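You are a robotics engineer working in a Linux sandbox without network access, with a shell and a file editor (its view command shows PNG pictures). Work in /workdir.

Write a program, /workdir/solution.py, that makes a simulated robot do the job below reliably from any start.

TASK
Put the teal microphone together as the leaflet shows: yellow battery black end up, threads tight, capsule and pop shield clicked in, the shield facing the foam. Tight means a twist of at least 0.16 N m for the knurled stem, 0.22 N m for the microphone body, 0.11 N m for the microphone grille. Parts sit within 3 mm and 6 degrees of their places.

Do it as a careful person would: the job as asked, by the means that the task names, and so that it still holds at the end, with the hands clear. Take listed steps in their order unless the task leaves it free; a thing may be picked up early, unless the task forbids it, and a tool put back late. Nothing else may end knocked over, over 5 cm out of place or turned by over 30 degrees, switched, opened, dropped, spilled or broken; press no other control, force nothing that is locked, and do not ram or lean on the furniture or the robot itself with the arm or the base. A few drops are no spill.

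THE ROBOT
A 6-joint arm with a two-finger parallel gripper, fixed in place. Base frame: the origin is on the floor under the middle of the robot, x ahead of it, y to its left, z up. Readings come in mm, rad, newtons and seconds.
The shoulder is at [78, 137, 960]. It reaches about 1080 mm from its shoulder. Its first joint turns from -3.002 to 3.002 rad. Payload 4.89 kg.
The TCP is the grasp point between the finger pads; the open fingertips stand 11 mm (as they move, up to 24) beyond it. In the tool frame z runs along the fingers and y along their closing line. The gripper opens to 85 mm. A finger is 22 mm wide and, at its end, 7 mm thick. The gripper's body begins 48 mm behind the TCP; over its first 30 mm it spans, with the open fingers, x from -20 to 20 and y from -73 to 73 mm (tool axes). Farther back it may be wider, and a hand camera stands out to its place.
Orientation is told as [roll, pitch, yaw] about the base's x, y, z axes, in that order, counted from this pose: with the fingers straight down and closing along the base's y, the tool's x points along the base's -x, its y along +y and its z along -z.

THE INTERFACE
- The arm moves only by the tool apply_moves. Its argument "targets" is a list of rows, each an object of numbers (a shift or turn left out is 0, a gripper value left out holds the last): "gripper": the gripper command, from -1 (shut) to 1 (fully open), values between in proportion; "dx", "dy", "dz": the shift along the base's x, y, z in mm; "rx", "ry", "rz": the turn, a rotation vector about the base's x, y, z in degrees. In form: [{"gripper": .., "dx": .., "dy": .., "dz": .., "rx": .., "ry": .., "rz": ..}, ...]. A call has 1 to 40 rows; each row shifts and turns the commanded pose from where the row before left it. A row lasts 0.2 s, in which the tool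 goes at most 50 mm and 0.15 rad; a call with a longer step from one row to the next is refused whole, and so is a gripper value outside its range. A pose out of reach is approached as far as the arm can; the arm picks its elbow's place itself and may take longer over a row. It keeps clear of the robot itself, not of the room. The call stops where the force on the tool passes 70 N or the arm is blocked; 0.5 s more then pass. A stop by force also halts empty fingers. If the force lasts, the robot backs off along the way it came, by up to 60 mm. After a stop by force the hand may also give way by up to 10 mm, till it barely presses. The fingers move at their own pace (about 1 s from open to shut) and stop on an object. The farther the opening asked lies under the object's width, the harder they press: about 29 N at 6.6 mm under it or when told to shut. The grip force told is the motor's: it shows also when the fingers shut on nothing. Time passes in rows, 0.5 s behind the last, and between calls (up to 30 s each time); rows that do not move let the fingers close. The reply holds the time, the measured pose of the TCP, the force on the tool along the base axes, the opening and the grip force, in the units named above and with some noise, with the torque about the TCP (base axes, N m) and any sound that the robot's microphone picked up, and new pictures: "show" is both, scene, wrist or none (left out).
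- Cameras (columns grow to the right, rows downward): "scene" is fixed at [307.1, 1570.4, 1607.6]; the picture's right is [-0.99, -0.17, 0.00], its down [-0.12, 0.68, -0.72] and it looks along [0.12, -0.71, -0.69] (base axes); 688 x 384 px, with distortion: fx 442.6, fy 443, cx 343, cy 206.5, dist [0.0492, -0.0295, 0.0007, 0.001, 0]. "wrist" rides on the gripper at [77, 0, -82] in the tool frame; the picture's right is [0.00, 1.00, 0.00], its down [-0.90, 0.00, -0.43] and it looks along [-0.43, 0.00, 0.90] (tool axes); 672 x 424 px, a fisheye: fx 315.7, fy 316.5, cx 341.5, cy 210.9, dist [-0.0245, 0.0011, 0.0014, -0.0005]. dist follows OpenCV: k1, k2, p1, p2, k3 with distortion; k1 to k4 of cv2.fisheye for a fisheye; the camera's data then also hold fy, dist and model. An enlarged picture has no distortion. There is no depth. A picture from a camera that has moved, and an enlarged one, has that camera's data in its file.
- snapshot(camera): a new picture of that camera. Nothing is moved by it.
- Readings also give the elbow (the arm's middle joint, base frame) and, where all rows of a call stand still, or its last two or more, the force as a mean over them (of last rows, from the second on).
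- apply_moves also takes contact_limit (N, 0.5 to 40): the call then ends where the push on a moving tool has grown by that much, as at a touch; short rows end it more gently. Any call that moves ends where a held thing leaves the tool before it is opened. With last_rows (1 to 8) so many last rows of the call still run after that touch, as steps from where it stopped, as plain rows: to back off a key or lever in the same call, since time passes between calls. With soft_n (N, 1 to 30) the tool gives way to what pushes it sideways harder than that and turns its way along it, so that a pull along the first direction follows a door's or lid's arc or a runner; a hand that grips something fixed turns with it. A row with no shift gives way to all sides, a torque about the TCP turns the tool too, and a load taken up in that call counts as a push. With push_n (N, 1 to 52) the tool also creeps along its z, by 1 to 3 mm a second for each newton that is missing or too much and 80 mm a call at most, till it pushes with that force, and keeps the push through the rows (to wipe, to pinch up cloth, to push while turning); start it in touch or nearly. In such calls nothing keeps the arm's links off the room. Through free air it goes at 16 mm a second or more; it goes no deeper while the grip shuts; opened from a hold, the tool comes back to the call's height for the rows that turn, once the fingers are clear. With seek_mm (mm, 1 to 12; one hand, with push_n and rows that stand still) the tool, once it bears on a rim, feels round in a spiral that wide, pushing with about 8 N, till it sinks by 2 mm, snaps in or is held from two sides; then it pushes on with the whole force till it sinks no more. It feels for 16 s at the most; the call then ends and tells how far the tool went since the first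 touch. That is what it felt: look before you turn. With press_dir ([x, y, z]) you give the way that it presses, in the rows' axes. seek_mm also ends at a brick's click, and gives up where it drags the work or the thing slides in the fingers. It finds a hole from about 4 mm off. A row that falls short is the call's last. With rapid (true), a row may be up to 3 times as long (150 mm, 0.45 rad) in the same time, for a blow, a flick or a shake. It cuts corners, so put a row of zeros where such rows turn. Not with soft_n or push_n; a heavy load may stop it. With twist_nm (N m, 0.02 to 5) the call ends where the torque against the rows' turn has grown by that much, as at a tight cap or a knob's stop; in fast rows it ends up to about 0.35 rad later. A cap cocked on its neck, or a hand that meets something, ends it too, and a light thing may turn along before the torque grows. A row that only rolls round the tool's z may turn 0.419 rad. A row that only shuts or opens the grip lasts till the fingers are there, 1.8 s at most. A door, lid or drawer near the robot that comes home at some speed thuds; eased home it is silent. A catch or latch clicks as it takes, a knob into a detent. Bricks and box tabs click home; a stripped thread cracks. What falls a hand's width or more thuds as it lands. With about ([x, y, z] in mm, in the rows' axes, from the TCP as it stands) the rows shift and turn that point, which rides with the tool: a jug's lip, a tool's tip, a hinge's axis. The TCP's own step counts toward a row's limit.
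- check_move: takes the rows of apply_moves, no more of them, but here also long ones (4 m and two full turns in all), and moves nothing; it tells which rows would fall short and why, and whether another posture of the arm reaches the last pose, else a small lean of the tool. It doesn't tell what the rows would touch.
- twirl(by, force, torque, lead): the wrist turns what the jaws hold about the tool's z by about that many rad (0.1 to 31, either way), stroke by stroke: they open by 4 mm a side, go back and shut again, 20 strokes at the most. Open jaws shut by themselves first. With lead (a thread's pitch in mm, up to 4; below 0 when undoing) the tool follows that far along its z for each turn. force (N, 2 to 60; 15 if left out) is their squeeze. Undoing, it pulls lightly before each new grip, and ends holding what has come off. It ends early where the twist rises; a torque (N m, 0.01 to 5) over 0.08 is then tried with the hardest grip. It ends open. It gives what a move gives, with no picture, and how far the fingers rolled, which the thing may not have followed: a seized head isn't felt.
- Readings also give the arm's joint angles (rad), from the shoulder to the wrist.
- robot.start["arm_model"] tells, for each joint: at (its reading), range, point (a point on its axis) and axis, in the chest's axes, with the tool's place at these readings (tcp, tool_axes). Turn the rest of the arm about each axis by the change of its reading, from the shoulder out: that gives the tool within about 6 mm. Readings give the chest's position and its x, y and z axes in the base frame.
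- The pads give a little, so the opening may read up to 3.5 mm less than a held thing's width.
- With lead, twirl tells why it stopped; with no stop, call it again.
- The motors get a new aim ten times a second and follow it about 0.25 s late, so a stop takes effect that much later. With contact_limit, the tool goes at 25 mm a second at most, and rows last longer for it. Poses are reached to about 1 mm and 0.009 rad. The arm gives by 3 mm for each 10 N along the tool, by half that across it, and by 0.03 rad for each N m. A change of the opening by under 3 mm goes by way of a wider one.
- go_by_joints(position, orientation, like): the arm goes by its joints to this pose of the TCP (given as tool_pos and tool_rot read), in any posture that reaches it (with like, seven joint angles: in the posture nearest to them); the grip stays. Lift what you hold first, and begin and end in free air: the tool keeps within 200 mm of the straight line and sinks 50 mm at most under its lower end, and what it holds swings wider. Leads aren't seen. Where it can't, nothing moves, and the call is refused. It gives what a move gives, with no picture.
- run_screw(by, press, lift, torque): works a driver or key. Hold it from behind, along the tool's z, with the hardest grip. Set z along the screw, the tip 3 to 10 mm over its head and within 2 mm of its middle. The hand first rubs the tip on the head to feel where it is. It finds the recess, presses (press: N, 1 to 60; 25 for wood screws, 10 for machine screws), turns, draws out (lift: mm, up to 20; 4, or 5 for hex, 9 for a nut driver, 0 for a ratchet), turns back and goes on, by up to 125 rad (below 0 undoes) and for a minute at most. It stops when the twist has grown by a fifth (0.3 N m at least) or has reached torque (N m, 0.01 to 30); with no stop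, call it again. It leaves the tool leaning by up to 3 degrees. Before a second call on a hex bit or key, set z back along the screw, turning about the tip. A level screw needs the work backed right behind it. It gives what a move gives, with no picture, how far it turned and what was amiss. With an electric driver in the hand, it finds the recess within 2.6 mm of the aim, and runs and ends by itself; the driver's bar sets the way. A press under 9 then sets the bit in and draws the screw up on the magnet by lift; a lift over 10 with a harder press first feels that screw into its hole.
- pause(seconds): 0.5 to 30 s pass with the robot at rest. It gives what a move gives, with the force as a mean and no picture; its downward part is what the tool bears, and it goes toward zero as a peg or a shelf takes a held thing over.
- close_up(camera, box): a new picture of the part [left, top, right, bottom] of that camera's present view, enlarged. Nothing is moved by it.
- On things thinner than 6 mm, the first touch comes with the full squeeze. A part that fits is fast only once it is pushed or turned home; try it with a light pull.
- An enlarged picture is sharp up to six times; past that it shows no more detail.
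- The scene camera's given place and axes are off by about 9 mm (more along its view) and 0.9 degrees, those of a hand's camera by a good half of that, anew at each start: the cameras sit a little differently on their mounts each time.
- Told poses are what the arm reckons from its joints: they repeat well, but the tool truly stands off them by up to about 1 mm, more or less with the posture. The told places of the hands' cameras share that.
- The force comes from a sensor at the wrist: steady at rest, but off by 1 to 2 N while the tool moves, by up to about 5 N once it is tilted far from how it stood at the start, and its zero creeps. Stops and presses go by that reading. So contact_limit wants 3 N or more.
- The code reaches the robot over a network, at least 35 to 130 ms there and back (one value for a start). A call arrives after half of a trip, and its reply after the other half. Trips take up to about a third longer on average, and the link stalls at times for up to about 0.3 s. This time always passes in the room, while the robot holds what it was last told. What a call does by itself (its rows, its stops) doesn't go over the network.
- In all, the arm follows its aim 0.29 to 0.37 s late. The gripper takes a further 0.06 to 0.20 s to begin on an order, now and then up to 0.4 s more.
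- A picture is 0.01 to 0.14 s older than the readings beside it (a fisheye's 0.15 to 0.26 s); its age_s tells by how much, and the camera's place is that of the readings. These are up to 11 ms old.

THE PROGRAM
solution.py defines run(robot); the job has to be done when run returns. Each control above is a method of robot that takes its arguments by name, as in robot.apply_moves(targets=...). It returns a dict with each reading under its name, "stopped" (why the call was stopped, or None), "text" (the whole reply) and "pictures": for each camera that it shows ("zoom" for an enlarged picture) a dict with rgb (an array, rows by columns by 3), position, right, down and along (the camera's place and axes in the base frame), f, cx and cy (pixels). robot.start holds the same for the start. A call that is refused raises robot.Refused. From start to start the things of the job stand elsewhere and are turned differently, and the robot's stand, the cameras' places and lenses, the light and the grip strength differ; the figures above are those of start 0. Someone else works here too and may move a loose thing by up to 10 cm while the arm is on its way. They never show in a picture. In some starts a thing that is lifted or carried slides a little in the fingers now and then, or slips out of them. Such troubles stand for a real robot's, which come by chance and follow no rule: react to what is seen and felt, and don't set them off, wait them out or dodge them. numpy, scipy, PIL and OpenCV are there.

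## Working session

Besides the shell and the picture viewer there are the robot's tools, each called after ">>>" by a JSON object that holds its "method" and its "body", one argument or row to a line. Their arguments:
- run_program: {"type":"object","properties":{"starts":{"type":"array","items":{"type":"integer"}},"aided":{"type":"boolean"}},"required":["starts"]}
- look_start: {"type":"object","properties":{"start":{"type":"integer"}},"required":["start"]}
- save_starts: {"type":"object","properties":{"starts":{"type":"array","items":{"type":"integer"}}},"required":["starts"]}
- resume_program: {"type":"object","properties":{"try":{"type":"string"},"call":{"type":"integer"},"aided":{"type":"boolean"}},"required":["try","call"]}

Start 0 reads:
clock: 0.0
tool_pos: [555.5, 71.4, 1143.7]
tool_rot: [0.0, 0.0, 0.002]
contact_force: [0.0, 0.0, 0.0]
torque: [0.0, 0.0, 0.0]
grip_width: 85.3
finger_force: 0.0
joint angles: [-0.129, -0.023, 0.0, 1.59, 1.569, 1.571, -0.129]
elbow: [50.9, 8.0, 1384.9]
chest position: [-0.1, 0.1, 959.9]
chest axes: [[1.0, 0.0004, 0.0], [-0.0004, 1.0, 0.0], [0.0, 0.0, 1.0]]
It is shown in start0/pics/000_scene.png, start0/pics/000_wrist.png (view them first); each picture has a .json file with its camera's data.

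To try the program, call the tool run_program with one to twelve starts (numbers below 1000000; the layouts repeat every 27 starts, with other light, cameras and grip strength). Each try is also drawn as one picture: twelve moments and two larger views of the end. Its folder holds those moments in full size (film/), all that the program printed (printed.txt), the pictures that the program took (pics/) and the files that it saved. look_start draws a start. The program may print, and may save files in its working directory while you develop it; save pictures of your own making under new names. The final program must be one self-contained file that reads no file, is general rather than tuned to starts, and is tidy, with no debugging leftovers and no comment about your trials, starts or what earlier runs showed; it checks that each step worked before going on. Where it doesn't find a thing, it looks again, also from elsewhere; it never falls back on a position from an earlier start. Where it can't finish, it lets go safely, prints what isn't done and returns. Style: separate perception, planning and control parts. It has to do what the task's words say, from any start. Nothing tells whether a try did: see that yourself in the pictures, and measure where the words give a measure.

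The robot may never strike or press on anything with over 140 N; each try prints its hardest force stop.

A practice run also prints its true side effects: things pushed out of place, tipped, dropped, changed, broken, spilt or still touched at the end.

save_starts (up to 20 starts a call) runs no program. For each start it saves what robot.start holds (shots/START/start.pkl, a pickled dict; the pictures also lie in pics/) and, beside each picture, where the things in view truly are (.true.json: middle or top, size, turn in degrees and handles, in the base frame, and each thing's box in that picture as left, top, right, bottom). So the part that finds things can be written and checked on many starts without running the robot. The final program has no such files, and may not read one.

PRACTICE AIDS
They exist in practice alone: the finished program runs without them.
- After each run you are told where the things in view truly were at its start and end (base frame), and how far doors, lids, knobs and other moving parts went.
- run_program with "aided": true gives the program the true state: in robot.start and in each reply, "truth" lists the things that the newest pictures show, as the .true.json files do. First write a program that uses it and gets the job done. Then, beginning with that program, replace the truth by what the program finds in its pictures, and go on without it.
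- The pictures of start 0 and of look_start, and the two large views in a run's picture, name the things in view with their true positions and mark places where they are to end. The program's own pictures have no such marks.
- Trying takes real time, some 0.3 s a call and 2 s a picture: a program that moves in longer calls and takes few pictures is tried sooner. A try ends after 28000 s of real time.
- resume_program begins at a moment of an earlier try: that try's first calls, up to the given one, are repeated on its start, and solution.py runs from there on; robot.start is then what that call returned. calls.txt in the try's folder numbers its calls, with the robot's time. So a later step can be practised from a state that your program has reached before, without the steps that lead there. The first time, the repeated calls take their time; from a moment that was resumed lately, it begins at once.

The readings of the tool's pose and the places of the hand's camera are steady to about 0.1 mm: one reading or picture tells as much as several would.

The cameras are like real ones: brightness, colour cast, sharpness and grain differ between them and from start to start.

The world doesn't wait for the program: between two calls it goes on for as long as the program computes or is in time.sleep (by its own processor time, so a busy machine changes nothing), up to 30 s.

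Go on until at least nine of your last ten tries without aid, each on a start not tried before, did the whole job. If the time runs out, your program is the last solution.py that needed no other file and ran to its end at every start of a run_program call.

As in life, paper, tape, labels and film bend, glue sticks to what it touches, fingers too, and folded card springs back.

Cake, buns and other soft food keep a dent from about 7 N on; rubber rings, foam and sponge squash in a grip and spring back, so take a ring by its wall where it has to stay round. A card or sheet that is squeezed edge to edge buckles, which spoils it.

```bash
cd /workdir; ls -laR . | head -50; cat start0/pics/*.json; nproc; free -g; python3 -c "import cv2, scipy, numpy; print(cv2.__version__, scipy.__version__, numpy.__version__)"; pip list 2>/dev/null
```

```text
.:
total 16
drwxr-xr-x  4 agent agent 4096 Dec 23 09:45 .
drwxr-xr-x 22 root  root  4096 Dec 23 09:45 ..
drwxr-xr-x  2 agent agent 4096 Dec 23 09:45 pics
drwxr-xr-x  3 agent agent 4096 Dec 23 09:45 start0

./pics:
total 8
drwxr-xr-x 2 agent agent 4096 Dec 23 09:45 .
drwxr-xr-x 4 agent agent 4096 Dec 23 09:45 ..

./start0:
total 12
drwxr-xr-x 3 agent agent 4096 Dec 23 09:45 .
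drwxr-xr-x 4 agent agent 4096 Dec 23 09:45 ..
drwxr-xr-x 2 agent agent 4096 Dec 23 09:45 pics

./start0/pics:
total 884
drwxr-xr-x 2 agent agent   4096 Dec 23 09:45 .
drwxr-xr-x 3 agent agent   4096 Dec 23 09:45 ..
-rw-r--r-- 1 agent agent    275 Jan  1  1970 000_scene.json
-rw-r--r-- 1 agent agent 485172 Jan  1  1970 000_scene.png
-rw-r--r-- 1 agent agent    271 Jan  1  1970 000_wrist.json
-rw-r--r-- 1 agent agent 399786 Jan  1  1970 000_wrist.png
{"position": [307.1, 1570.4, 1607.6], "right": [-0.9851, -0.1718, 0.0], "down": [-0.1187, 0.6806, -0.7229], "along": [0.1242, -0.7122, -0.6909], "f": 442.6, "cx": 343.0, "cy": 206.5, "fy": 443.0, "dist": [0.0492, -0.0295, 0.0007, 0.001, 0], "model": "radial", "age_s": 0.044}{"position": [478.7, 71.1, 1225.5], "right": [-0.0018, 1.0, -0.0014], "down": [0.9028, 0.0022, 0.4302], "along": [0.4302, -0.0005, -0.9028], "f": 315.7, "cx": 341.5, "cy": 210.9, "fy": 316.5, "dist": [-0.0245, 0.0011, 0.0014, -0.0005], "model": "fisheye", "age_s": 0.211}2
               total        used        free      shared  buff/cache   available
Mem:               3           0           3           0           0           3
Swap:              0           0           0
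4.12.0 1.16.1 2.3.5
```

View /workdir/start0/pics/000_scene.png

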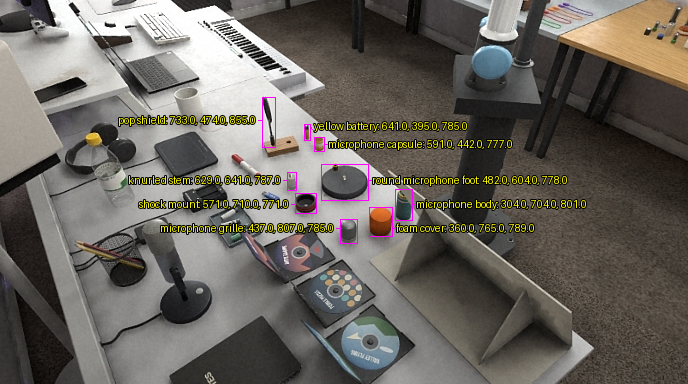

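View /workdir/start0/pics/000_wrist.png

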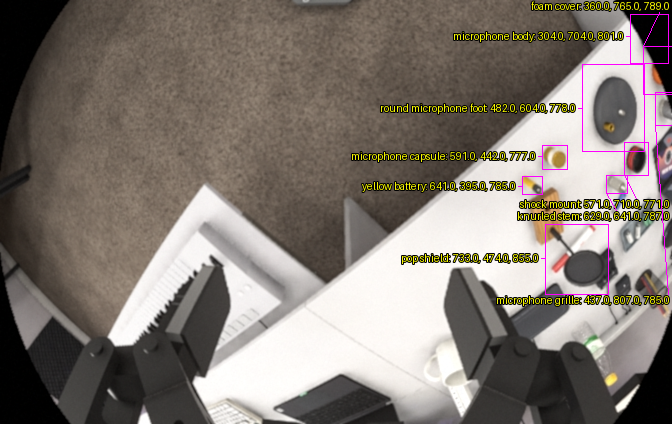

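>>> {"method": "save_starts", "body": {
  "starts": [0,1,2,3,4,5,6,7,8,9,10,11,12,13]
}}

```text
shots/0: start.pkl, pics/000_scene.true.json, pics/000_wrist.true.json
shots/1: start.pkl, pics/000_scene.true.json, pics/000_wrist.true.json
shots/2: start.pkl, pics/000_scene.true.json, pics/000_wrist.true.json
shots/3: start.pkl, pics/000_scene.true.json, pics/000_wrist.true.json
shots/4: start.pkl, pics/000_scene.true.json, pics/000_wrist.true.json
shots/5: start.pkl, pics/000_scene.true.json, pics/000_wrist.true.json
shots/6: start.pkl, pics/000_scene.true.json, pics/000_wrist.true.json
shots/7: start.pkl, pics/000_scene.true.json, pics/000_wrist.true.json
shots/8: start.pkl, pics/000_scene.true.json, pics/000_wrist.true.json
shots/9: start.pkl, pics/000_scene.true.json, pics/000_wrist.true.json
shots/10: start.pkl, pics/000_scene.true.json, pics/000_wrist.true.json
shots/11: start.pkl, pics/000_scene.true.json, pics/000_wrist.true.json
shots/12: start.pkl, pics/000_scene.true.json, pics/000_wrist.true.json
shots/13: start.pkl, pics/000_scene.true.json, pics/000_wrist.true.json
```

>>> {"method": "look_start", "body": {
  "start": 1
}}

```text
clock: 0.0
tool_pos: [128.3, 429.7, 1099.2]
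tool_rot: [0.002, 0.0, -0.002]
contact_force: [0.0, 0.0, 0.0]
torque: [0.0, 0.0, 0.0]
grip_width: 85.3
finger_force: 0.1
joint angles: [1.1, -0.182, 0.0, 1.847, 1.667, 1.571, 1.101]
elbow: [19.1, -65.1, 1378.0]
chest position: [-0.0, 0.1, 960.0]
chest axes: [[1.0, 0.0, 0.0], [0.0, 1.0, 0.0], [0.0, 0.0, 1.0]]
pictures: runs/002_start1/pics/000_scene.png, runs/002_start1/pics/000_wrist.png
```

```bash
cd /workdir; ls -R shots/0 runs; cat shots/0/pics/000_scene.true.json; echo; python3 -c "
import pickle
s=pickle.load(open('shots/0/start.pkl','rb'))
for k,v in s.items():
    if k!='pictures': print(k,':',v)
for k,v in s['pictures'].items():
    print(k,{a:(b if a!='rgb' else b.shape) for a,b in v.items()})
"
```

```text
runs:
002_start1

runs/002_start1:
pics

runs/002_start1/pics:
000_scene.json
000_scene.png
000_wrist.json
000_wrist.png

shots/0:
pics
start.pkl

shots/0/pics:
000_scene.json
000_scene.png
000_scene.true.json
000_wrist.json
000_wrist.png
000_wrist.true.json
{"time_s": 0.0, "things": [{"name": "round microphone foot", "centre": [482.0, 604.0, 778.0], "size": [136.0, 136.0, 36.0], "yaw": -50.0, "tilt": 0, "foot_top_z": [760.0, 796.0], "box": [321, 164, 368, 200]}, {"name": "shock mount", "centre": [571.0, 710.0, 771.0], "size": [58.0, 58.0, 22.0], "yaw": -146.0, "tilt": 0, "foot_top_z": [760.0, 782.0], "box": [295, 193, 316, 213]}, {"name": "yellow battery", "centre": [641.0, 395.0, 785.0], "size": [14.0, 14.0, 50.0], "yaw": 2.0, "tilt": 0, "foot_top_z": [760.0, 810.0], "box": [304, 124, 310, 140]}, {"name": "foam cover", "centre": [360.0, 765.0, 789.0], "size": [58.0, 58.0, 58.0], "yaw": 146.0, "tilt": 0, "foot_top_z": [760.0, 818.0], "box": [369, 207, 392, 236]}, {"name": "knurled stem", "centre": [629.0, 641.0, 787.0], "size": [25.0, 25.0, 54.0], "yaw":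 12.0, "tilt": 0, "foot_top_z": [760.0, 814.0], "box": [287, 172, 296, 190]}, {"name": "microphone body", "centre": [304.0, 704.0, 801.0], "size": [42.0, 42.0, 82.0], "yaw": 100.0, "tilt": 0, "foot_top_z": [760.0, 842.0], "box": [395, 189, 412, 220]}, {"name": "microphone capsule", "centre": [591.0, 442.0, 777.0], "size": [30.0, 30.0, 34.0], "yaw": -72.0, "tilt": 0, "foot_top_z": [760.0, 794.0], "box": [314, 137, 324, 151]}, {"name": "microphone grille", "centre": [437.0, 807.0, 785.0], "size": [42.0, 42.0, 50.0], "yaw": -150.0, "tilt": 0, "foot_top_z": [760.0, 810.0], "box": [340, 219, 357, 243]}, {"name": "pop shield", "centre": [733.0, 474.0, 855.0], "size": [13.0, 80.0, 181.0], "yaw": 30.0, "tilt": 3, "foot_top_z": [762.0, 947.0], "box": [262, 97, 275, 147]}]}
stopped : None
text : clock: 0.0
tool_pos: [555.5, 71.4, 1143.7]
tool_rot: [0.0, 0.0, 0.002]
contact_force: [0.0, 0.0, 0.0]
torque: [0.0, 0.0, 0.0]
grip_width: 85.3
finger_force: 0.0
joint angles: [-0.129, -0.023, 0.0, 1.59, 1.569, 1.571, -0.129]
elbow: [50.9, 8.0, 1384.9]
chest position: [-0.1, 0.1, 959.9]
chest axes: [[1.0, 0.0004, 0.0], [-0.0004, 1.0, 0.0], [0.0, 0.0, 1.0]]
clock : 0.0
tool_pos : [555.5, 71.4, 1143.7]
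tool_rot : [0.0, 0.0, 0.002]
contact_force : [0.0, 0.0, 0.0]
torque : [0.0, 0.0, 0.0]
grip_width : 85.3
finger_force : 0.0
joint angles : [-0.129, -0.023, 0.0, 1.59, 1.569, 1.571, -0.129]
elbow : [50.9, 8.0, 1384.9]
chest position : [-0.1, 0.1, 959.9]
chest axes : [[1.0, 0.0004, 0.0], [-0.0004, 1.0, 0.0], [0.0, 0.0, 1.0]]
arm_model : {'at': [-0.12828, -0.02234, 0.0, 1.59069, 1.56853, 1.57132, -0.12933], 'range': [[-2.96706, 2.96706], [-1.65806, 1.95477], [0.0, 0.0], [0.03491, 2.86234], [-1.15192, 4.76475], [-2.96706, 2.96706], [-3.05433, 3.05433]], 'point': [[60.0, 0.0, 0.0], [77.7, 136.9, 0.0], [77.7, 136.9, 0.0], [51.5, 8.2, 424.9], [440.2, -42.0, 425.9], [456.5, 83.9, 425.9], [555.7, 71.1, 325.9]], 'axis': [[0.0, 0.0, 1.0], [0.128, 0.9918, 0.0], [0.0, 0.0, 0.0], [0.128, 0.9918, 0.0], [-0.128, -0.9918, 0.0], [-0.9918, 0.128, -0.0001], [0.0, -0.0005, -1.0]], 'slides': [False, False, False, False, False, False, False], 'tcp': [555.7, 71.0, 183.8], 'tool_axes': [[-1.0, -0.001, 0.0], [-0.001, 1.0, -0.0005], [0.0, -0.0005, -1.0]]}
scene {'position': array([ 307.1, 1570.4, 1607.6]), 'right': array([-0.9851, -0.1718,  0.    ]), 'down': array([-0.1187,  0.6806, -0.7229]), 'along': array([ 0.1242, -0.7122, -0.6909]), 'f': 442.6, 'cx': 343.0, 'cy': 206.5, 'fy': 443.0, 'dist': array([ 0.0492, -0.0295,  0.0007,  0.001 ,  0.    ]), 'model': 'radial', 'age_s': 0.044, 'rgb': (384, 688, 3)}
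wrist {'position': array([ 478.7,   71.1, 1225.5]), 'right': array([-0.0018,  1.    , -0.0014]), 'down': array([0.9028, 0.0022, 0.4302]), 'along': array([ 4.302e-01, -5.000e-04, -9.028e-01]), 'f': 315.7, 'cx': 341.5, 'cy': 210.9, 'fy': 316.5, 'dist': array([-0.0245,  0.0011,  0.0014, -0.0005]), 'model': 'fisheye', 'age_s': 0.211, 'rgb': (424, 672, 3)}
```

View /workdir/runs/002_start1/pics/000_scene.png

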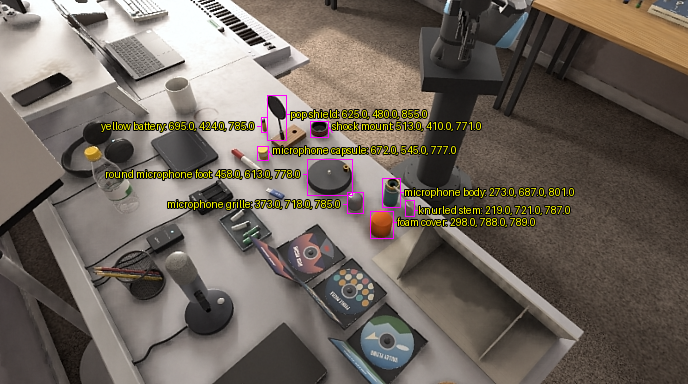

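```bash
cd /workdir; mkdir -p dev; cat > dev/mont.py <<'E'
import pickle,json,numpy as np,cv2,sys
ims=[]
for i in range(12):
    s=pickle.load(open(f'shots/{i}/start.pkl','rb'))
    ims.append(s['pictures']['scene']['rgb'])
    t=json.load(open(f'shots/{i}/pics/000_scene.true.json'))
    print(i,s['tool_pos'],s['pictures']['scene']['position'],s['chest position'],s['arm_model']['point'][0])
    for th in t['things']: print('    ',th['name'],th['centre'],th['size'],th['yaw'],th['tilt'],th['foot_top_z'])
rows=[np.hstack(ims[i:i+3]) for i in range(0,12,3)]
cv2.imwrite('dev/m.png',np.vstack(rows)[:,:,::-1])
E
python3 dev/mont.py
```

```text
0 [555.5, 71.4, 1143.7] [ 307.1 1570.4 1607.6] [-0.1, 0.1, 959.9] [60.0, 0.0, 0.0]
     round microphone foot [482.0, 604.0, 778.0] [136.0, 136.0, 36.0] -50.0 0 [760.0, 796.0]
     shock mount [571.0, 710.0, 771.0] [58.0, 58.0, 22.0] -146.0 0 [760.0, 782.0]
     yellow battery [641.0, 395.0, 785.0] [14.0, 14.0, 50.0] 2.0 0 [760.0, 810.0]
     foam cover [360.0, 765.0, 789.0] [58.0, 58.0, 58.0] 146.0 0 [760.0, 818.0]
     knurled stem [629.0, 641.0, 787.0] [25.0, 25.0, 54.0] 12.0 0 [760.0, 814.0]
     microphone body [304.0, 704.0, 801.0] [42.0, 42.0, 82.0] 100.0 0 [760.0, 842.0]
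     microphone capsule [591.0, 442.0, 777.0] [30.0, 30.0, 34.0] -72.0 0 [760.0, 794.0]
     microphone grille [437.0, 807.0, 785.0] [42.0, 42.0, 50.0] -150.0 0 [760.0, 810.0]
     pop shield [733.0, 474.0, 855.0] [13.0, 80.0, 181.0] 30.0 3 [762.0, 947.0]
1 [128.3, 429.7, 1099.2] [ 349.4 1406.3 1672.6] [-0.0, 0.1, 960.0] [60.0, 0.0, 0.0]
     round microphone foot [458.0, 613.0, 778.0] [136.0, 136.0, 36.0] -161.0 0 [760.0, 796.0]
     shock mount [513.0, 410.0, 771.0] [58.0, 58.0, 22.0] -128.0 0 [760.0, 782.0]
     yellow battery [695.0, 424.0, 785.0] [14.0, 14.0, 50.0] -156.0 0 [760.0, 810.0]
     foam cover [298.0, 788.0, 789.0] [58.0, 58.0, 58.0] -51.0 0 [760.0, 818.0]
     knurled stem [219.0, 721.0, 787.0] [25.0, 25.0, 54.0] -63.0 0 [760.0, 814.0]
     microphone body [273.0, 687.0, 801.0] [42.0, 42.0, 82.0] -76.0 0 [760.0, 842.0]
     microphone capsule [672.0, 545.0, 777.0] [30.0, 30.0, 34.0] 100.0 0 [760.0, 794.0]
     microphone grille [373.0, 718.0, 785.0] [42.0, 42.0, 50.0] -41.0 0 [760.0, 810.0]
     pop shield [625.0, 480.0, 855.0] [13.0, 80.0, 181.0] 52.0 3 [762.0, 947.0]
2 [29.9, 548.8, 1097.4] [ 173.4 1582.3 1551.9] [0.0, -0.1, 959.9] [60.0, 0.0, 0.0]
     round microphone foot [400.0, 684.0, 778.0] [136.0, 136.0, 36.0] 158.0 0 [760.0, 796.0]
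     shock mount [518.0, 588.0, 771.0] [58.0, 58.0, 22.0] -45.0 0 [760.0, 782.0]
     yellow battery [563.0, 635.0, 785.0] [14.0, 14.0, 50.0] -175.0 0 [760.0, 810.0]
     foam cover [332.0, 842.0, 789.0] [58.0, 58.0, 58.0] -46.0 0 [760.0, 818.0]
     knurled stem [182.0, 760.0, 787.0] [25.0, 25.0, 54.0] 53.0 0 [760.0, 814.0]
     microphone body [231.0, 833.0, 801.0] [42.0, 42.0, 82.0] -109.0 0 [760.0, 842.0]
     microphone capsule [636.0, 497.0, 777.0] [30.0, 30.0, 34.0] -141.0 0 [760.0, 794.0]
     microphone grille [243.0, 738.0, 785.0] [42.0, 42.0, 50.0] -98.0 0 [760.0, 810.0]
     pop shield [530.0, 457.0, 855.0] [13.0, 80.0, 181.0] 30.0 3 [762.0, 947.0]
3 [566.3, 35.5, 1051.9] [ 271.7 1925.1 1735.9] [0.1, 0.2, 959.9] [60.0, 0.0, 0.0]
     round microphone foot [521.0, 685.0, 778.0] [136.0, 136.0, 36.0] -131.0 0 [760.0, 796.0]
     shock mount [442.0, 531.0, 771.0] [58.0, 58.0, 22.0] 50.0 0 [760.0, 782.0]
     yellow battery [566.0, 425.0, 785.0] [14.0, 14.0, 50.0] -129.0 0 [760.0, 810.0]
     foam cover [273.0, 779.0, 789.0] [58.0, 58.0, 58.0] -157.0 0 [760.0, 818.0]
     knurled stem [540.0, 508.0, 787.0] [25.0, 25.0, 54.0] -54.0 0 [760.0, 814.0]
     microphone body [351.0, 725.0, 801.0] [42.0, 42.0, 82.0] 156.0 0 [760.0, 842.0]
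     microphone capsule [399.0, 652.0, 777.0] [30.0, 30.0, 34.0] 159.0 0 [760.0, 794.0]
     microphone grille [423.0, 817.0, 785.0] [42.0, 42.0, 50.0] -41.0 0 [760.0, 810.0]
     pop shield [674.0, 547.0, 855.0] [13.0, 80.0, 181.0] 72.0 3 [762.0, 947.0]
4 [524.8, 196.6, 1064.1] [-377.3  837.9 1508. ] [0.1, 0.1, 960.1] [60.0, 0.0, 0.0]
     round microphone foot [578.0, 678.0, 778.0] [136.0, 136.0, 36.0] 33.0 0 [760.0, 796.0]
     shock mount [649.0, 542.0, 771.0] [58.0, 58.0, 22.0] 109.0 0 [760.0, 782.0]
     yellow battery [791.0, 549.0, 785.0] [14.0, 14.0, 50.0] 34.0 0 [760.0, 810.0]
     foam cover [468.0, 811.0, 789.0] [58.0, 58.0, 58.0] -105.0 0 [760.0, 818.0]
     knurled stem [701.0, 622.0, 787.0] [25.0, 25.0, 54.0] -77.0 0 [760.0, 814.0]
     microphone body [388.0, 717.0, 801.0] [42.0, 42.0, 82.0] 60.0 0 [760.0, 842.0]
     microphone capsule [589.0, 472.0, 777.0] [30.0, 30.0, 34.0] 129.0 0 [760.0, 794.0]
     microphone grille [450.0, 625.0, 785.0] [42.0, 42.0, 50.0] 11.0 0 [760.0, 810.0]
     pop shield [745.0, 435.0, 855.0] [13.0, 80.0, 181.0] 23.0 3 [762.0, 947.0]
     wooden parts holder [720.0, 429.0, 770.0] [60.0, 100.0, 20.0] -67.0 0 [760.0, 780.0]
5 [427.0, 185.8, 1147.8] [ 307.1 1542.9 1538.9] [0.2, -0.1, 959.9] [60.0, 0.0, 0.0]
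     round microphone foot [484.0, 619.0, 778.0] [136.0, 136.0, 36.0] 65.0 0 [760.0, 796.0]
     shock mount [573.0, 492.0, 771.0] [58.0, 58.0, 22.0] 36.0 0 [760.0, 782.0]
     yellow battery [709.0, 393.0, 785.0] [14.0, 14.0, 50.0] 82.0 0 [760.0, 810.0]
     foam cover [346.0, 696.0, 789.0] [58.0, 58.0, 58.0] -66.0 0 [760.0, 818.0]
     knurled stem [319.0, 596.0, 787.0] [25.0, 25.0, 54.0] 73.0 0 [760.0, 814.0]
     microphone body [385.0, 537.0, 801.0] [42.0, 42.0, 82.0] -58.0 0 [760.0, 842.0]
     microphone capsule [826.0, 373.0, 777.0] [30.0, 30.0, 34.0] 68.0 0 [760.0, 794.0]
     microphone grille [418.0, 740.0, 785.0] [42.0, 42.0, 50.0] -60.0 0 [760.0, 810.0]
     pop shield [701.0, 484.0, 855.0] [13.0, 80.0, 181.0] 50.0 3 [762.0, 947.0]
6 [191.4, 482.7, 1058.4] [-421.9  824.  1389.2] [0.0, -0.0, 960.1] [60.0, 0.0, 0.0]
     round microphone foot [618.0, 620.0, 778.0] [136.0, 136.0, 36.0] 27.0 0 [760.0, 796.0]
     shock mount [772.0, 540.0, 771.0] [58.0, 58.0, 22.0] 17.0 0 [760.0, 782.0]
     yellow battery [528.0, 510.0, 785.0] [14.0, 14.0, 50.0] 79.0 0 [760.0, 810.0]
     foam cover [428.0, 766.0, 789.0] [58.0, 58.0, 58.0] -39.0 0 [760.0, 818.0]
     knurled stem [471.0, 641.0, 787.0] [25.0, 25.0, 54.0] -138.0 0 [760.0, 814.0]
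     microphone body [355.0, 716.0, 801.0] [42.0, 42.0, 82.0] 47.0 0 [760.0, 842.0]
     microphone capsule [723.0, 488.0, 777.0] [30.0, 30.0, 34.0] 128.0 0 [760.0, 794.0]
     microphone grille [486.0, 714.0, 785.0] [42.0, 42.0, 50.0] 122.0 0 [760.0, 810.0]
     pop shield [763.0, 394.0, 855.0] [13.0, 80.0, 181.0] 57.0 3 [762.0, 947.0]
7 [343.9, 296.8, 1052.7] [-495.6  628.6 1452.5] [0.1, -0.1, 959.9] [60.0, 0.0, 0.0]
     round microphone foot [518.0, 565.0, 778.0] [136.0, 136.0, 36.0] 42.0 0 [760.0, 796.0]
     shock mount [608.0, 435.0, 771.0] [58.0, 58.0, 22.0] 62.0 0 [760.0, 782.0]
     yellow battery [575.0, 380.0, 785.0] [14.0, 14.0, 50.0] 159.0 0 [760.0, 810.0]
     foam cover [394.0, 715.0, 789.0] [58.0, 58.0, 58.0] 24.0 0 [760.0, 818.0]
     knurled stem [367.0, 624.0, 787.0] [25.0, 25.0, 54.0] -93.0 0 [760.0, 814.0]
     microphone body [292.0, 638.0, 801.0] [42.0, 42.0, 82.0] 14.0 0 [760.0, 842.0]
     microphone capsule [656.0, 301.0, 777.0] [30.0, 30.0, 34.0] 166.0 0 [760.0, 794.0]
     microphone grille [454.0, 464.0, 785.0] [42.0, 42.0, 50.0] 161.0 0 [760.0, 810.0]
     pop shield [747.0, 408.0, 855.0] [13.0, 80.0, 181.0] 22.0 3 [762.0, 947.0]
8 [207.4, 520.9, 1102.9] [-601.   629.8 1906.8] [0.1, -0.1, 959.9] [60.0, 0.0, 0.0]
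     round microphone foot [486.0, 605.0, 778.0] [136.0, 136.0, 36.0] -46.0 0 [760.0, 796.0]
     shock mount [589.0, 488.0, 771.0] [58.0, 58.0, 22.0] -67.0 0 [760.0, 782.0]
     yellow battery [670.0, 347.0, 785.0] [14.0, 14.0, 50.0] 72.0 0 [760.0, 810.0]
     foam cover [321.0, 657.0, 789.0] [58.0, 58.0, 58.0] -133.0 0 [760.0, 818.0]
     knurled stem [524.0, 431.0, 787.0] [25.0, 25.0, 54.0] -162.0 0 [760.0, 814.0]
     microphone body [358.0, 797.0, 801.0] [42.0, 42.0, 82.0] 89.0 0 [760.0, 842.0]
     microphone capsule [337.0, 557.0, 777.0] [30.0, 30.0, 34.0] 47.0 0 [760.0, 794.0]
     microphone grille [387.0, 706.0, 785.0] [42.0, 42.0, 50.0] 166.0 0 [760.0, 810.0]
     pop shield [663.0, 401.0, 855.0] [13.0, 80.0, 181.0] 59.0 3 [762.0, 947.0]
9 [436.3, 141.3, 1120.8] [-340.9  796.2 1737.1] [-0.1, -0.0, 959.9] [60.0, 0.0, 0.0]
     round microphone foot [503.0, 672.0, 778.0] [136.0, 136.0, 36.0] 46.0 0 [760.0, 796.0]
     shock mount [539.0, 513.0, 771.0] [58.0, 58.0, 22.0] 79.0 0 [760.0, 782.0]
     yellow battery [457.0, 559.0, 785.0] [14.0, 14.0, 50.0] -13.0 0 [760.0, 810.0]
     foam cover [337.0, 799.0, 789.0] [58.0, 58.0, 58.0] 126.0 0 [760.0, 818.0]
     knurled stem [366.0, 599.0, 787.0] [25.0, 25.0, 54.0] 111.0 0 [760.0, 814.0]
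     microphone body [393.0, 752.0, 801.0] [42.0, 42.0, 82.0] -126.0 0 [760.0, 842.0]
     microphone capsule [606.0, 398.0, 777.0] [30.0, 30.0, 34.0] 130.0 0 [760.0, 794.0]
     microphone grille [342.0, 699.0, 785.0] [42.0, 42.0, 50.0] 125.0 0 [760.0, 810.0]
     pop shield [703.0, 475.0, 855.0] [13.0, 80.0, 181.0] 75.0 3 [762.0, 947.0]
10 [532.8, 281.0, 1152.7] [ 427.8 1447.1 1754.9] [-0.1, -0.2, 960.0] [60.0, 0.0, 0.0]
     round microphone foot [380.0, 616.0, 778.0] [136.0, 136.0, 36.0] -121.0 0 [760.0, 796.0]
     shock mount [499.0, 533.0, 771.0] [58.0, 58.0, 22.0] 8.0 0 [760.0, 782.0]
     yellow battery [510.0, 686.0, 785.0] [14.0, 14.0, 50.0] -47.0 0 [760.0, 810.0]
     foam cover [391.0, 843.0, 789.0] [58.0, 58.0, 58.0] 53.0 0 [760.0, 818.0]
     knurled stem [463.0, 807.0, 787.0] [25.0, 25.0, 54.0] -57.0 0 [760.0, 814.0]
     microphone body [323.0, 752.0, 801.0] [42.0, 42.0, 82.0] 151.0 0 [760.0, 842.0]
     microphone capsule [556.0, 587.0, 777.0] [30.0, 30.0, 34.0] -26.0 0 [760.0, 794.0]
     microphone grille [559.0, 724.0, 785.0] [42.0, 42.0, 50.0] 25.0 0 [760.0, 810.0]
     pop shield [675.0, 560.0, 855.0] [13.0, 80.0, 181.0] 79.0 3 [762.0, 947.0]
11 [409.3, 325.8, 1054.5] [-246.6  859.6 1692.8] [-0.1, 0.0, 960.2] [60.0, 0.0, 0.0]
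     round microphone foot [519.0, 791.0, 778.0] [136.0, 136.0, 36.0] -133.0 0 [760.0, 796.0]
     shock mount [650.0, 709.0, 771.0] [58.0, 58.0, 22.0] -49.0 0 [760.0, 782.0]
     yellow battery [645.0, 633.0, 785.0] [14.0, 14.0, 50.0] -173.0 0 [760.0, 810.0]
     foam cover [384.0, 868.0, 789.0] [58.0, 58.0, 58.0] 33.0 0 [760.0, 818.0]
     knurled stem [610.0, 501.0, 787.0] [25.0, 25.0, 54.0] -113.0 0 [760.0, 814.0]
     microphone body [539.0, 623.0, 801.0] [42.0, 42.0, 82.0] 118.0 0 [760.0, 842.0]
     microphone capsule [617.0, 564.0, 777.0] [30.0, 30.0, 34.0] 53.0 0 [760.0, 794.0]
     microphone grille [428.0, 703.0, 785.0] [42.0, 42.0, 50.0] -32.0 0 [760.0, 810.0]
     pop shield [733.0, 551.0, 855.0] [13.0, 80.0, 181.0] 50.0 3 [762.0, 947.0]
```

View /workdir/dev/m.png

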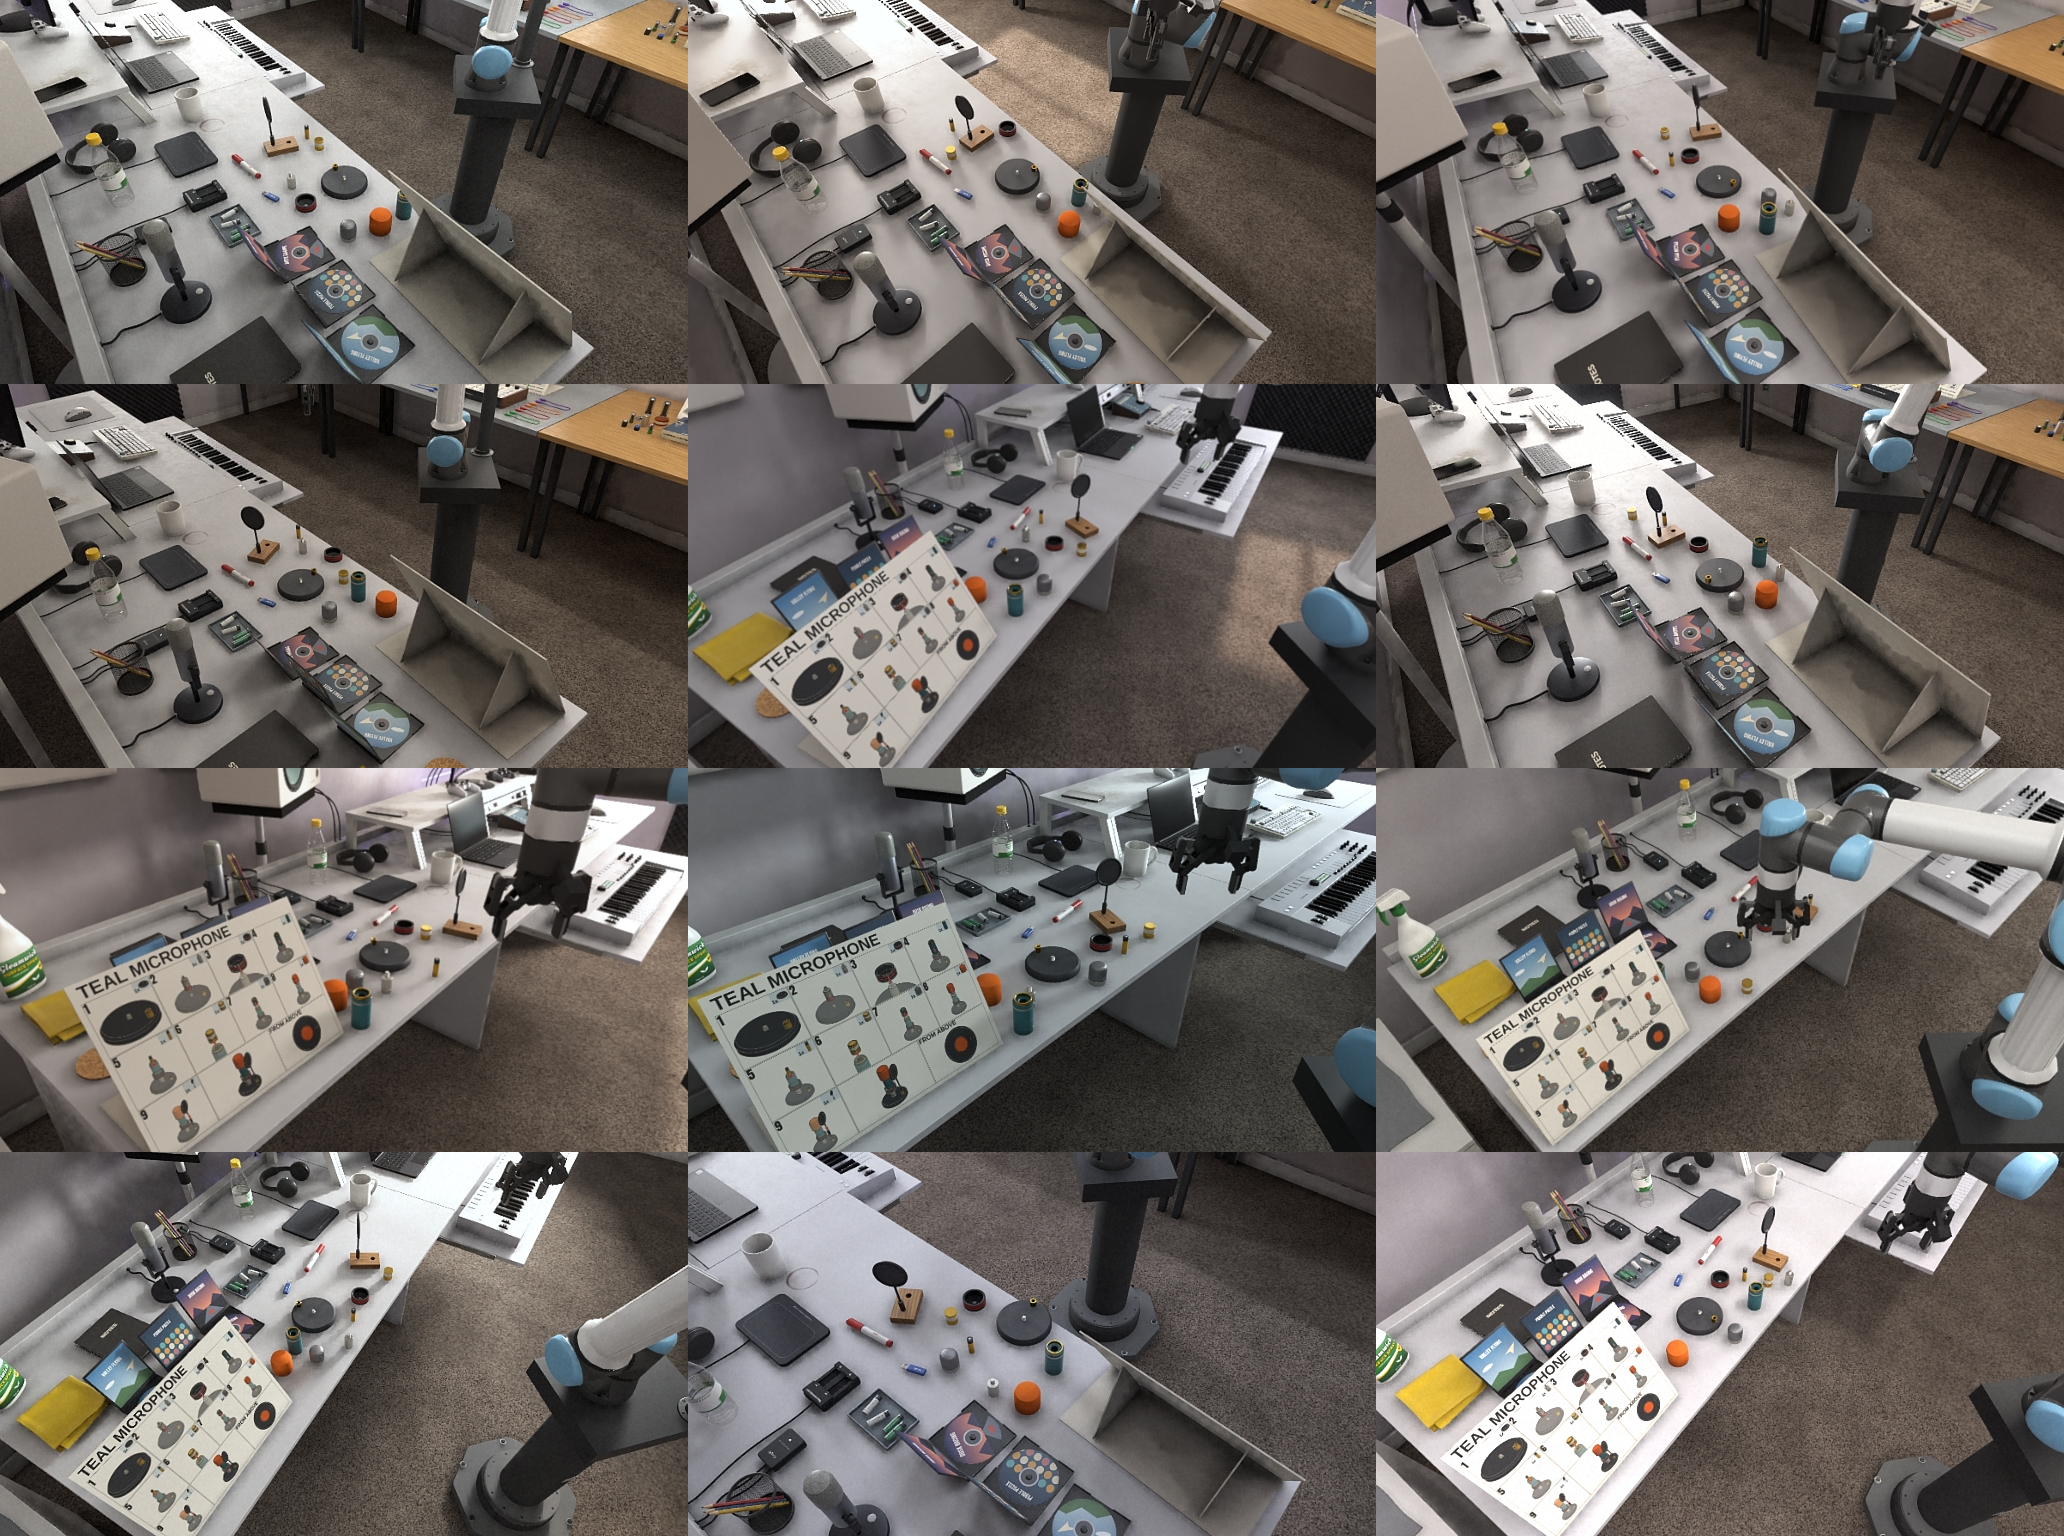

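```bash
cd /workdir; cat > solution.py <<'E'
import numpy as np, cv2, pickle
from scipy.spatial.transform import Rotation as Rot
def save(r,name):
    for k,p in r['pictures'].items():
        cv2.imwrite(f'{name}_{k}.png',p['rgb'][:,:,::-1])
def run(robot):
    print(robot.start.keys())
    for i,b in enumerate([(0,150,330,384),(10,200,170,320),(150,165,320,280),(20,270,180,384),(150,240,320,350),(280,80,520,280)]):
        r=robot.close_up(camera='scene',box=list(b)); save(r,f'leaf{i}')
        print({k:v for k,v in r['pictures']['zoom'].items() if k!='rgb'},r['pictures']['zoom']['rgb'].shape, r['clock'] if 'clock' in r else None)
    print(r['text'])
    print(robot.start.get('truth'))
E
```

```text
(no output)
```

>>> {"method": "run_program", "body": {
  "starts": [7],
  "aided": true
}}

```text
start 7: the program ran to its end; ended at 0 s after 6 calls; force stops 0; side effects: none; picture: runs/003_start7/film.png
truly, at the start (base frame, mm): round microphone foot middle [518.0, 565.0, 778.0], turned 42.0 degrees; shock mount middle [608.0, 435.0, 771.0], turned 62.0 degrees; yellow battery middle [575.0, 380.0, 785.0], turned 159.0 degrees; foam cover middle [394.0, 715.0, 789.0], turned 24.0 degrees; knurled stem middle [367.0, 624.0, 787.0], turned -93.0 degrees; microphone body middle [292.0, 638.0, 801.0], turned 14.0 degrees; microphone capsule middle [656.0, 301.0, 777.0], turned 166.0 degrees; microphone grille middle [454.0, 464.0, 785.0], turned 161.0 degrees; pop shield middle [747.0, 408.0, 855.0], turned 22.0 degrees
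truly, at the end (base frame, mm): round microphone foot middle [518.0, 565.0, 778.0], turned 42.0 degrees; shock mount middle [608.0, 435.0, 771.0], turned 62.0 degrees; yellow battery middle [575.0, 380.0, 785.0], turned 159.0 degrees; foam cover middle [394.0, 715.0, 789.0], turned 24.0 degrees; knurled stem middle [367.0, 624.0, 787.0], turned -93.0 degrees; microphone body middle [292.0, 638.0, 801.0], turned 14.0 degrees; microphone capsule middle [656.0, 301.0, 777.0], turned 166.0 degrees; microphone grille middle [454.0, 464.0, 785.0], turned 161.0 degrees; pop shield middle [747.0, 408.0, 855.0], turned 22.0 degrees
 0.0058, -0.8117]), 'along': array([ 0.8117, -0.008 , -0.5841]), 'f': 1612.7, 'cx': 1146.7, 'cy': 21.0, 'age_s': 0.117} (382, 688, 3) None
{'position': array([-495.6,  628.6, 1452.5]), 'right': array([-0.0099, -1.    ,  0.    ]), 'down': array([-0.584 ,  0.0058, -0.8117]), 'along': array([ 0.8117, -0.008 , -0.5841]), 'f': 1672.8, 'cx': 701.7, 'cy': 137.9, 'age_s': 0.097} (382, 688, 3) None
{'position': array([-495.6,  628.6, 1452.5]), 'right': array([-0.0099, -1.    ,  0.    ]), 'down': array([-0.584 ,  0.0058, -0.8117]), 'along': array([ 0.8117, -0.008 , -0.5841]), 'f': 1696.7, 'cx': 1154.7, 'cy': -210.9, 'age_s': 0.111} (382, 688, 3) None
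{'position': array([-495.6,  628.6, 1452.5]), 'right': array([-0.0099, -1.    ,  0.    ]), 'down': array([-0.584 ,  0.0058, -0.8117]), 'along': array([ 0.8117, -0.008 , -0.5841]), 'f': 1753.7, 'cx': 718.8, 'cy': -115.9, 'age_s': 0.102} (382, 688, 3) None
{'position': array([-495.6,  628.6, 1452.5]), 'right': array([-0.0099, -1.    ,  0.    ]), 'down': array([-0.584 ,  0.0058, -0.8117]), 'along': array([ 0.8117, -0.008 , -0.5841]), 'f': 963.8, 'cx': 235.8, 'cy': 241.6, 'age_s': 0.115} (382, 688, 3) None
1.92 times; it has an f, cx and cy of its own
[{'name': 'round microphone foot', 'centre': [518.0, 565.0, 778.0], 'size': [136.0, 136.0, 36.0], 'yaw': 42.0, 'tilt': 0, 'foot_top_z': [760.0, 796.0]}, {'name': 'shock mount', 'centre': [608.0, 435.0, 771.0], 'size': [58.0, 58.0, 22.0], 'yaw': 62.0, 'tilt': 0, 'foot_top_z': [760.0, 782.0]}, {'name': 'yellow battery', 'centre': [575.0, 380.0, 785.0], 'size': [14.0, 14.0, 50.0], 'yaw': 159.0, 'tilt': 0, 'foot_top_z': [760.0, 810.0]}, {'name': 'foam cover', 'centre': [394.0, 715.0, 789.0], 'size': [58.0, 58.0, 58.0], 'yaw': 24.0, 'tilt': 0, 'foot_top_z': [760.0, 818.0]}, {'name': 'knurled stem', 'centre': [367.0, 624.0, 787.0], 'size': [25.0, 25.0, 54.0], 'yaw': -93.0, 'tilt': 0, 'foot_top_z': [760.0, 814.0]}, {'name': 'microphone body', 'centre': [292.0, 638.0, 801.0], 'size': [42.0, 42.0, 82.0], 'yaw': 14.0, 'tilt': 0, 'foot_top_z': [760.0, 842.0]}, {'name': 'microphone capsule', 'centre': [656.0, 301.0, 777.0], 'size': [30.0, 30.0, 34.0], 'yaw': 166.0, 'tilt': 0, 'foot_top_z': [760.0, 794.0]}, {'name': 'microphone grille', 'centre': [454.0, 464.0, 785.0], 'size': [42.0, 42.0, 50.0], 'yaw': 161.0, 'tilt': 0, 'foot_top_z': [760.0, 810.0]}, {'name': 'pop shield', 'centre': [747.0, 408.0, 855.0], 'size': [13.0, 80.0, 181.0], 'yaw':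 22.0, 'tilt': 3, 'foot_top_z': [762.0, 947.0]}]
```

```bash
cd /workdir; ls -R runs/003_start7; cd runs/003_start7; python3 -c "
import cv2,numpy as np,glob
f=sorted(glob.glob('**/leaf*',recursive=True));print(f)
ims=[cv2.imread(x) for x in f]
cv2.imwrite('/workdir/dev/m.png',np.vstack([np.hstack(ims[i:i+2]) for i in (0,2,4)]))"
```

```text
runs/003_start7:
calls.txt
film
film.png
leaf0_zoom.png
leaf1_zoom.png
leaf2_zoom.png
leaf3_zoom.png
leaf4_zoom.png
leaf5_zoom.png
pics
printed.txt
solution.py

runs/003_start7/film:
00_0s.png
01_0s.png
02_0s.png
03_0s.png
04_0s.png
05_0s.png
06_0s.png
07_0s.png
08_0s.png
09_0s.png
10_0s.png
11_0s.png

runs/003_start7/pics:
000_scene.json
000_scene.png
000_wrist.json
000_wrist.png
001_zoom.json
001_zoom.png
002_zoom.json
002_zoom.png
003_zoom.json
003_zoom.png
004_zoom.json
004_zoom.png
005_zoom.json
005_zoom.png
006_zoom.json
006_zoom.png
['leaf0_zoom.png', 'leaf1_zoom.png', 'leaf2_zoom.png', 'leaf3_zoom.png', 'leaf4_zoom.png', 'leaf5_zoom.png']
```

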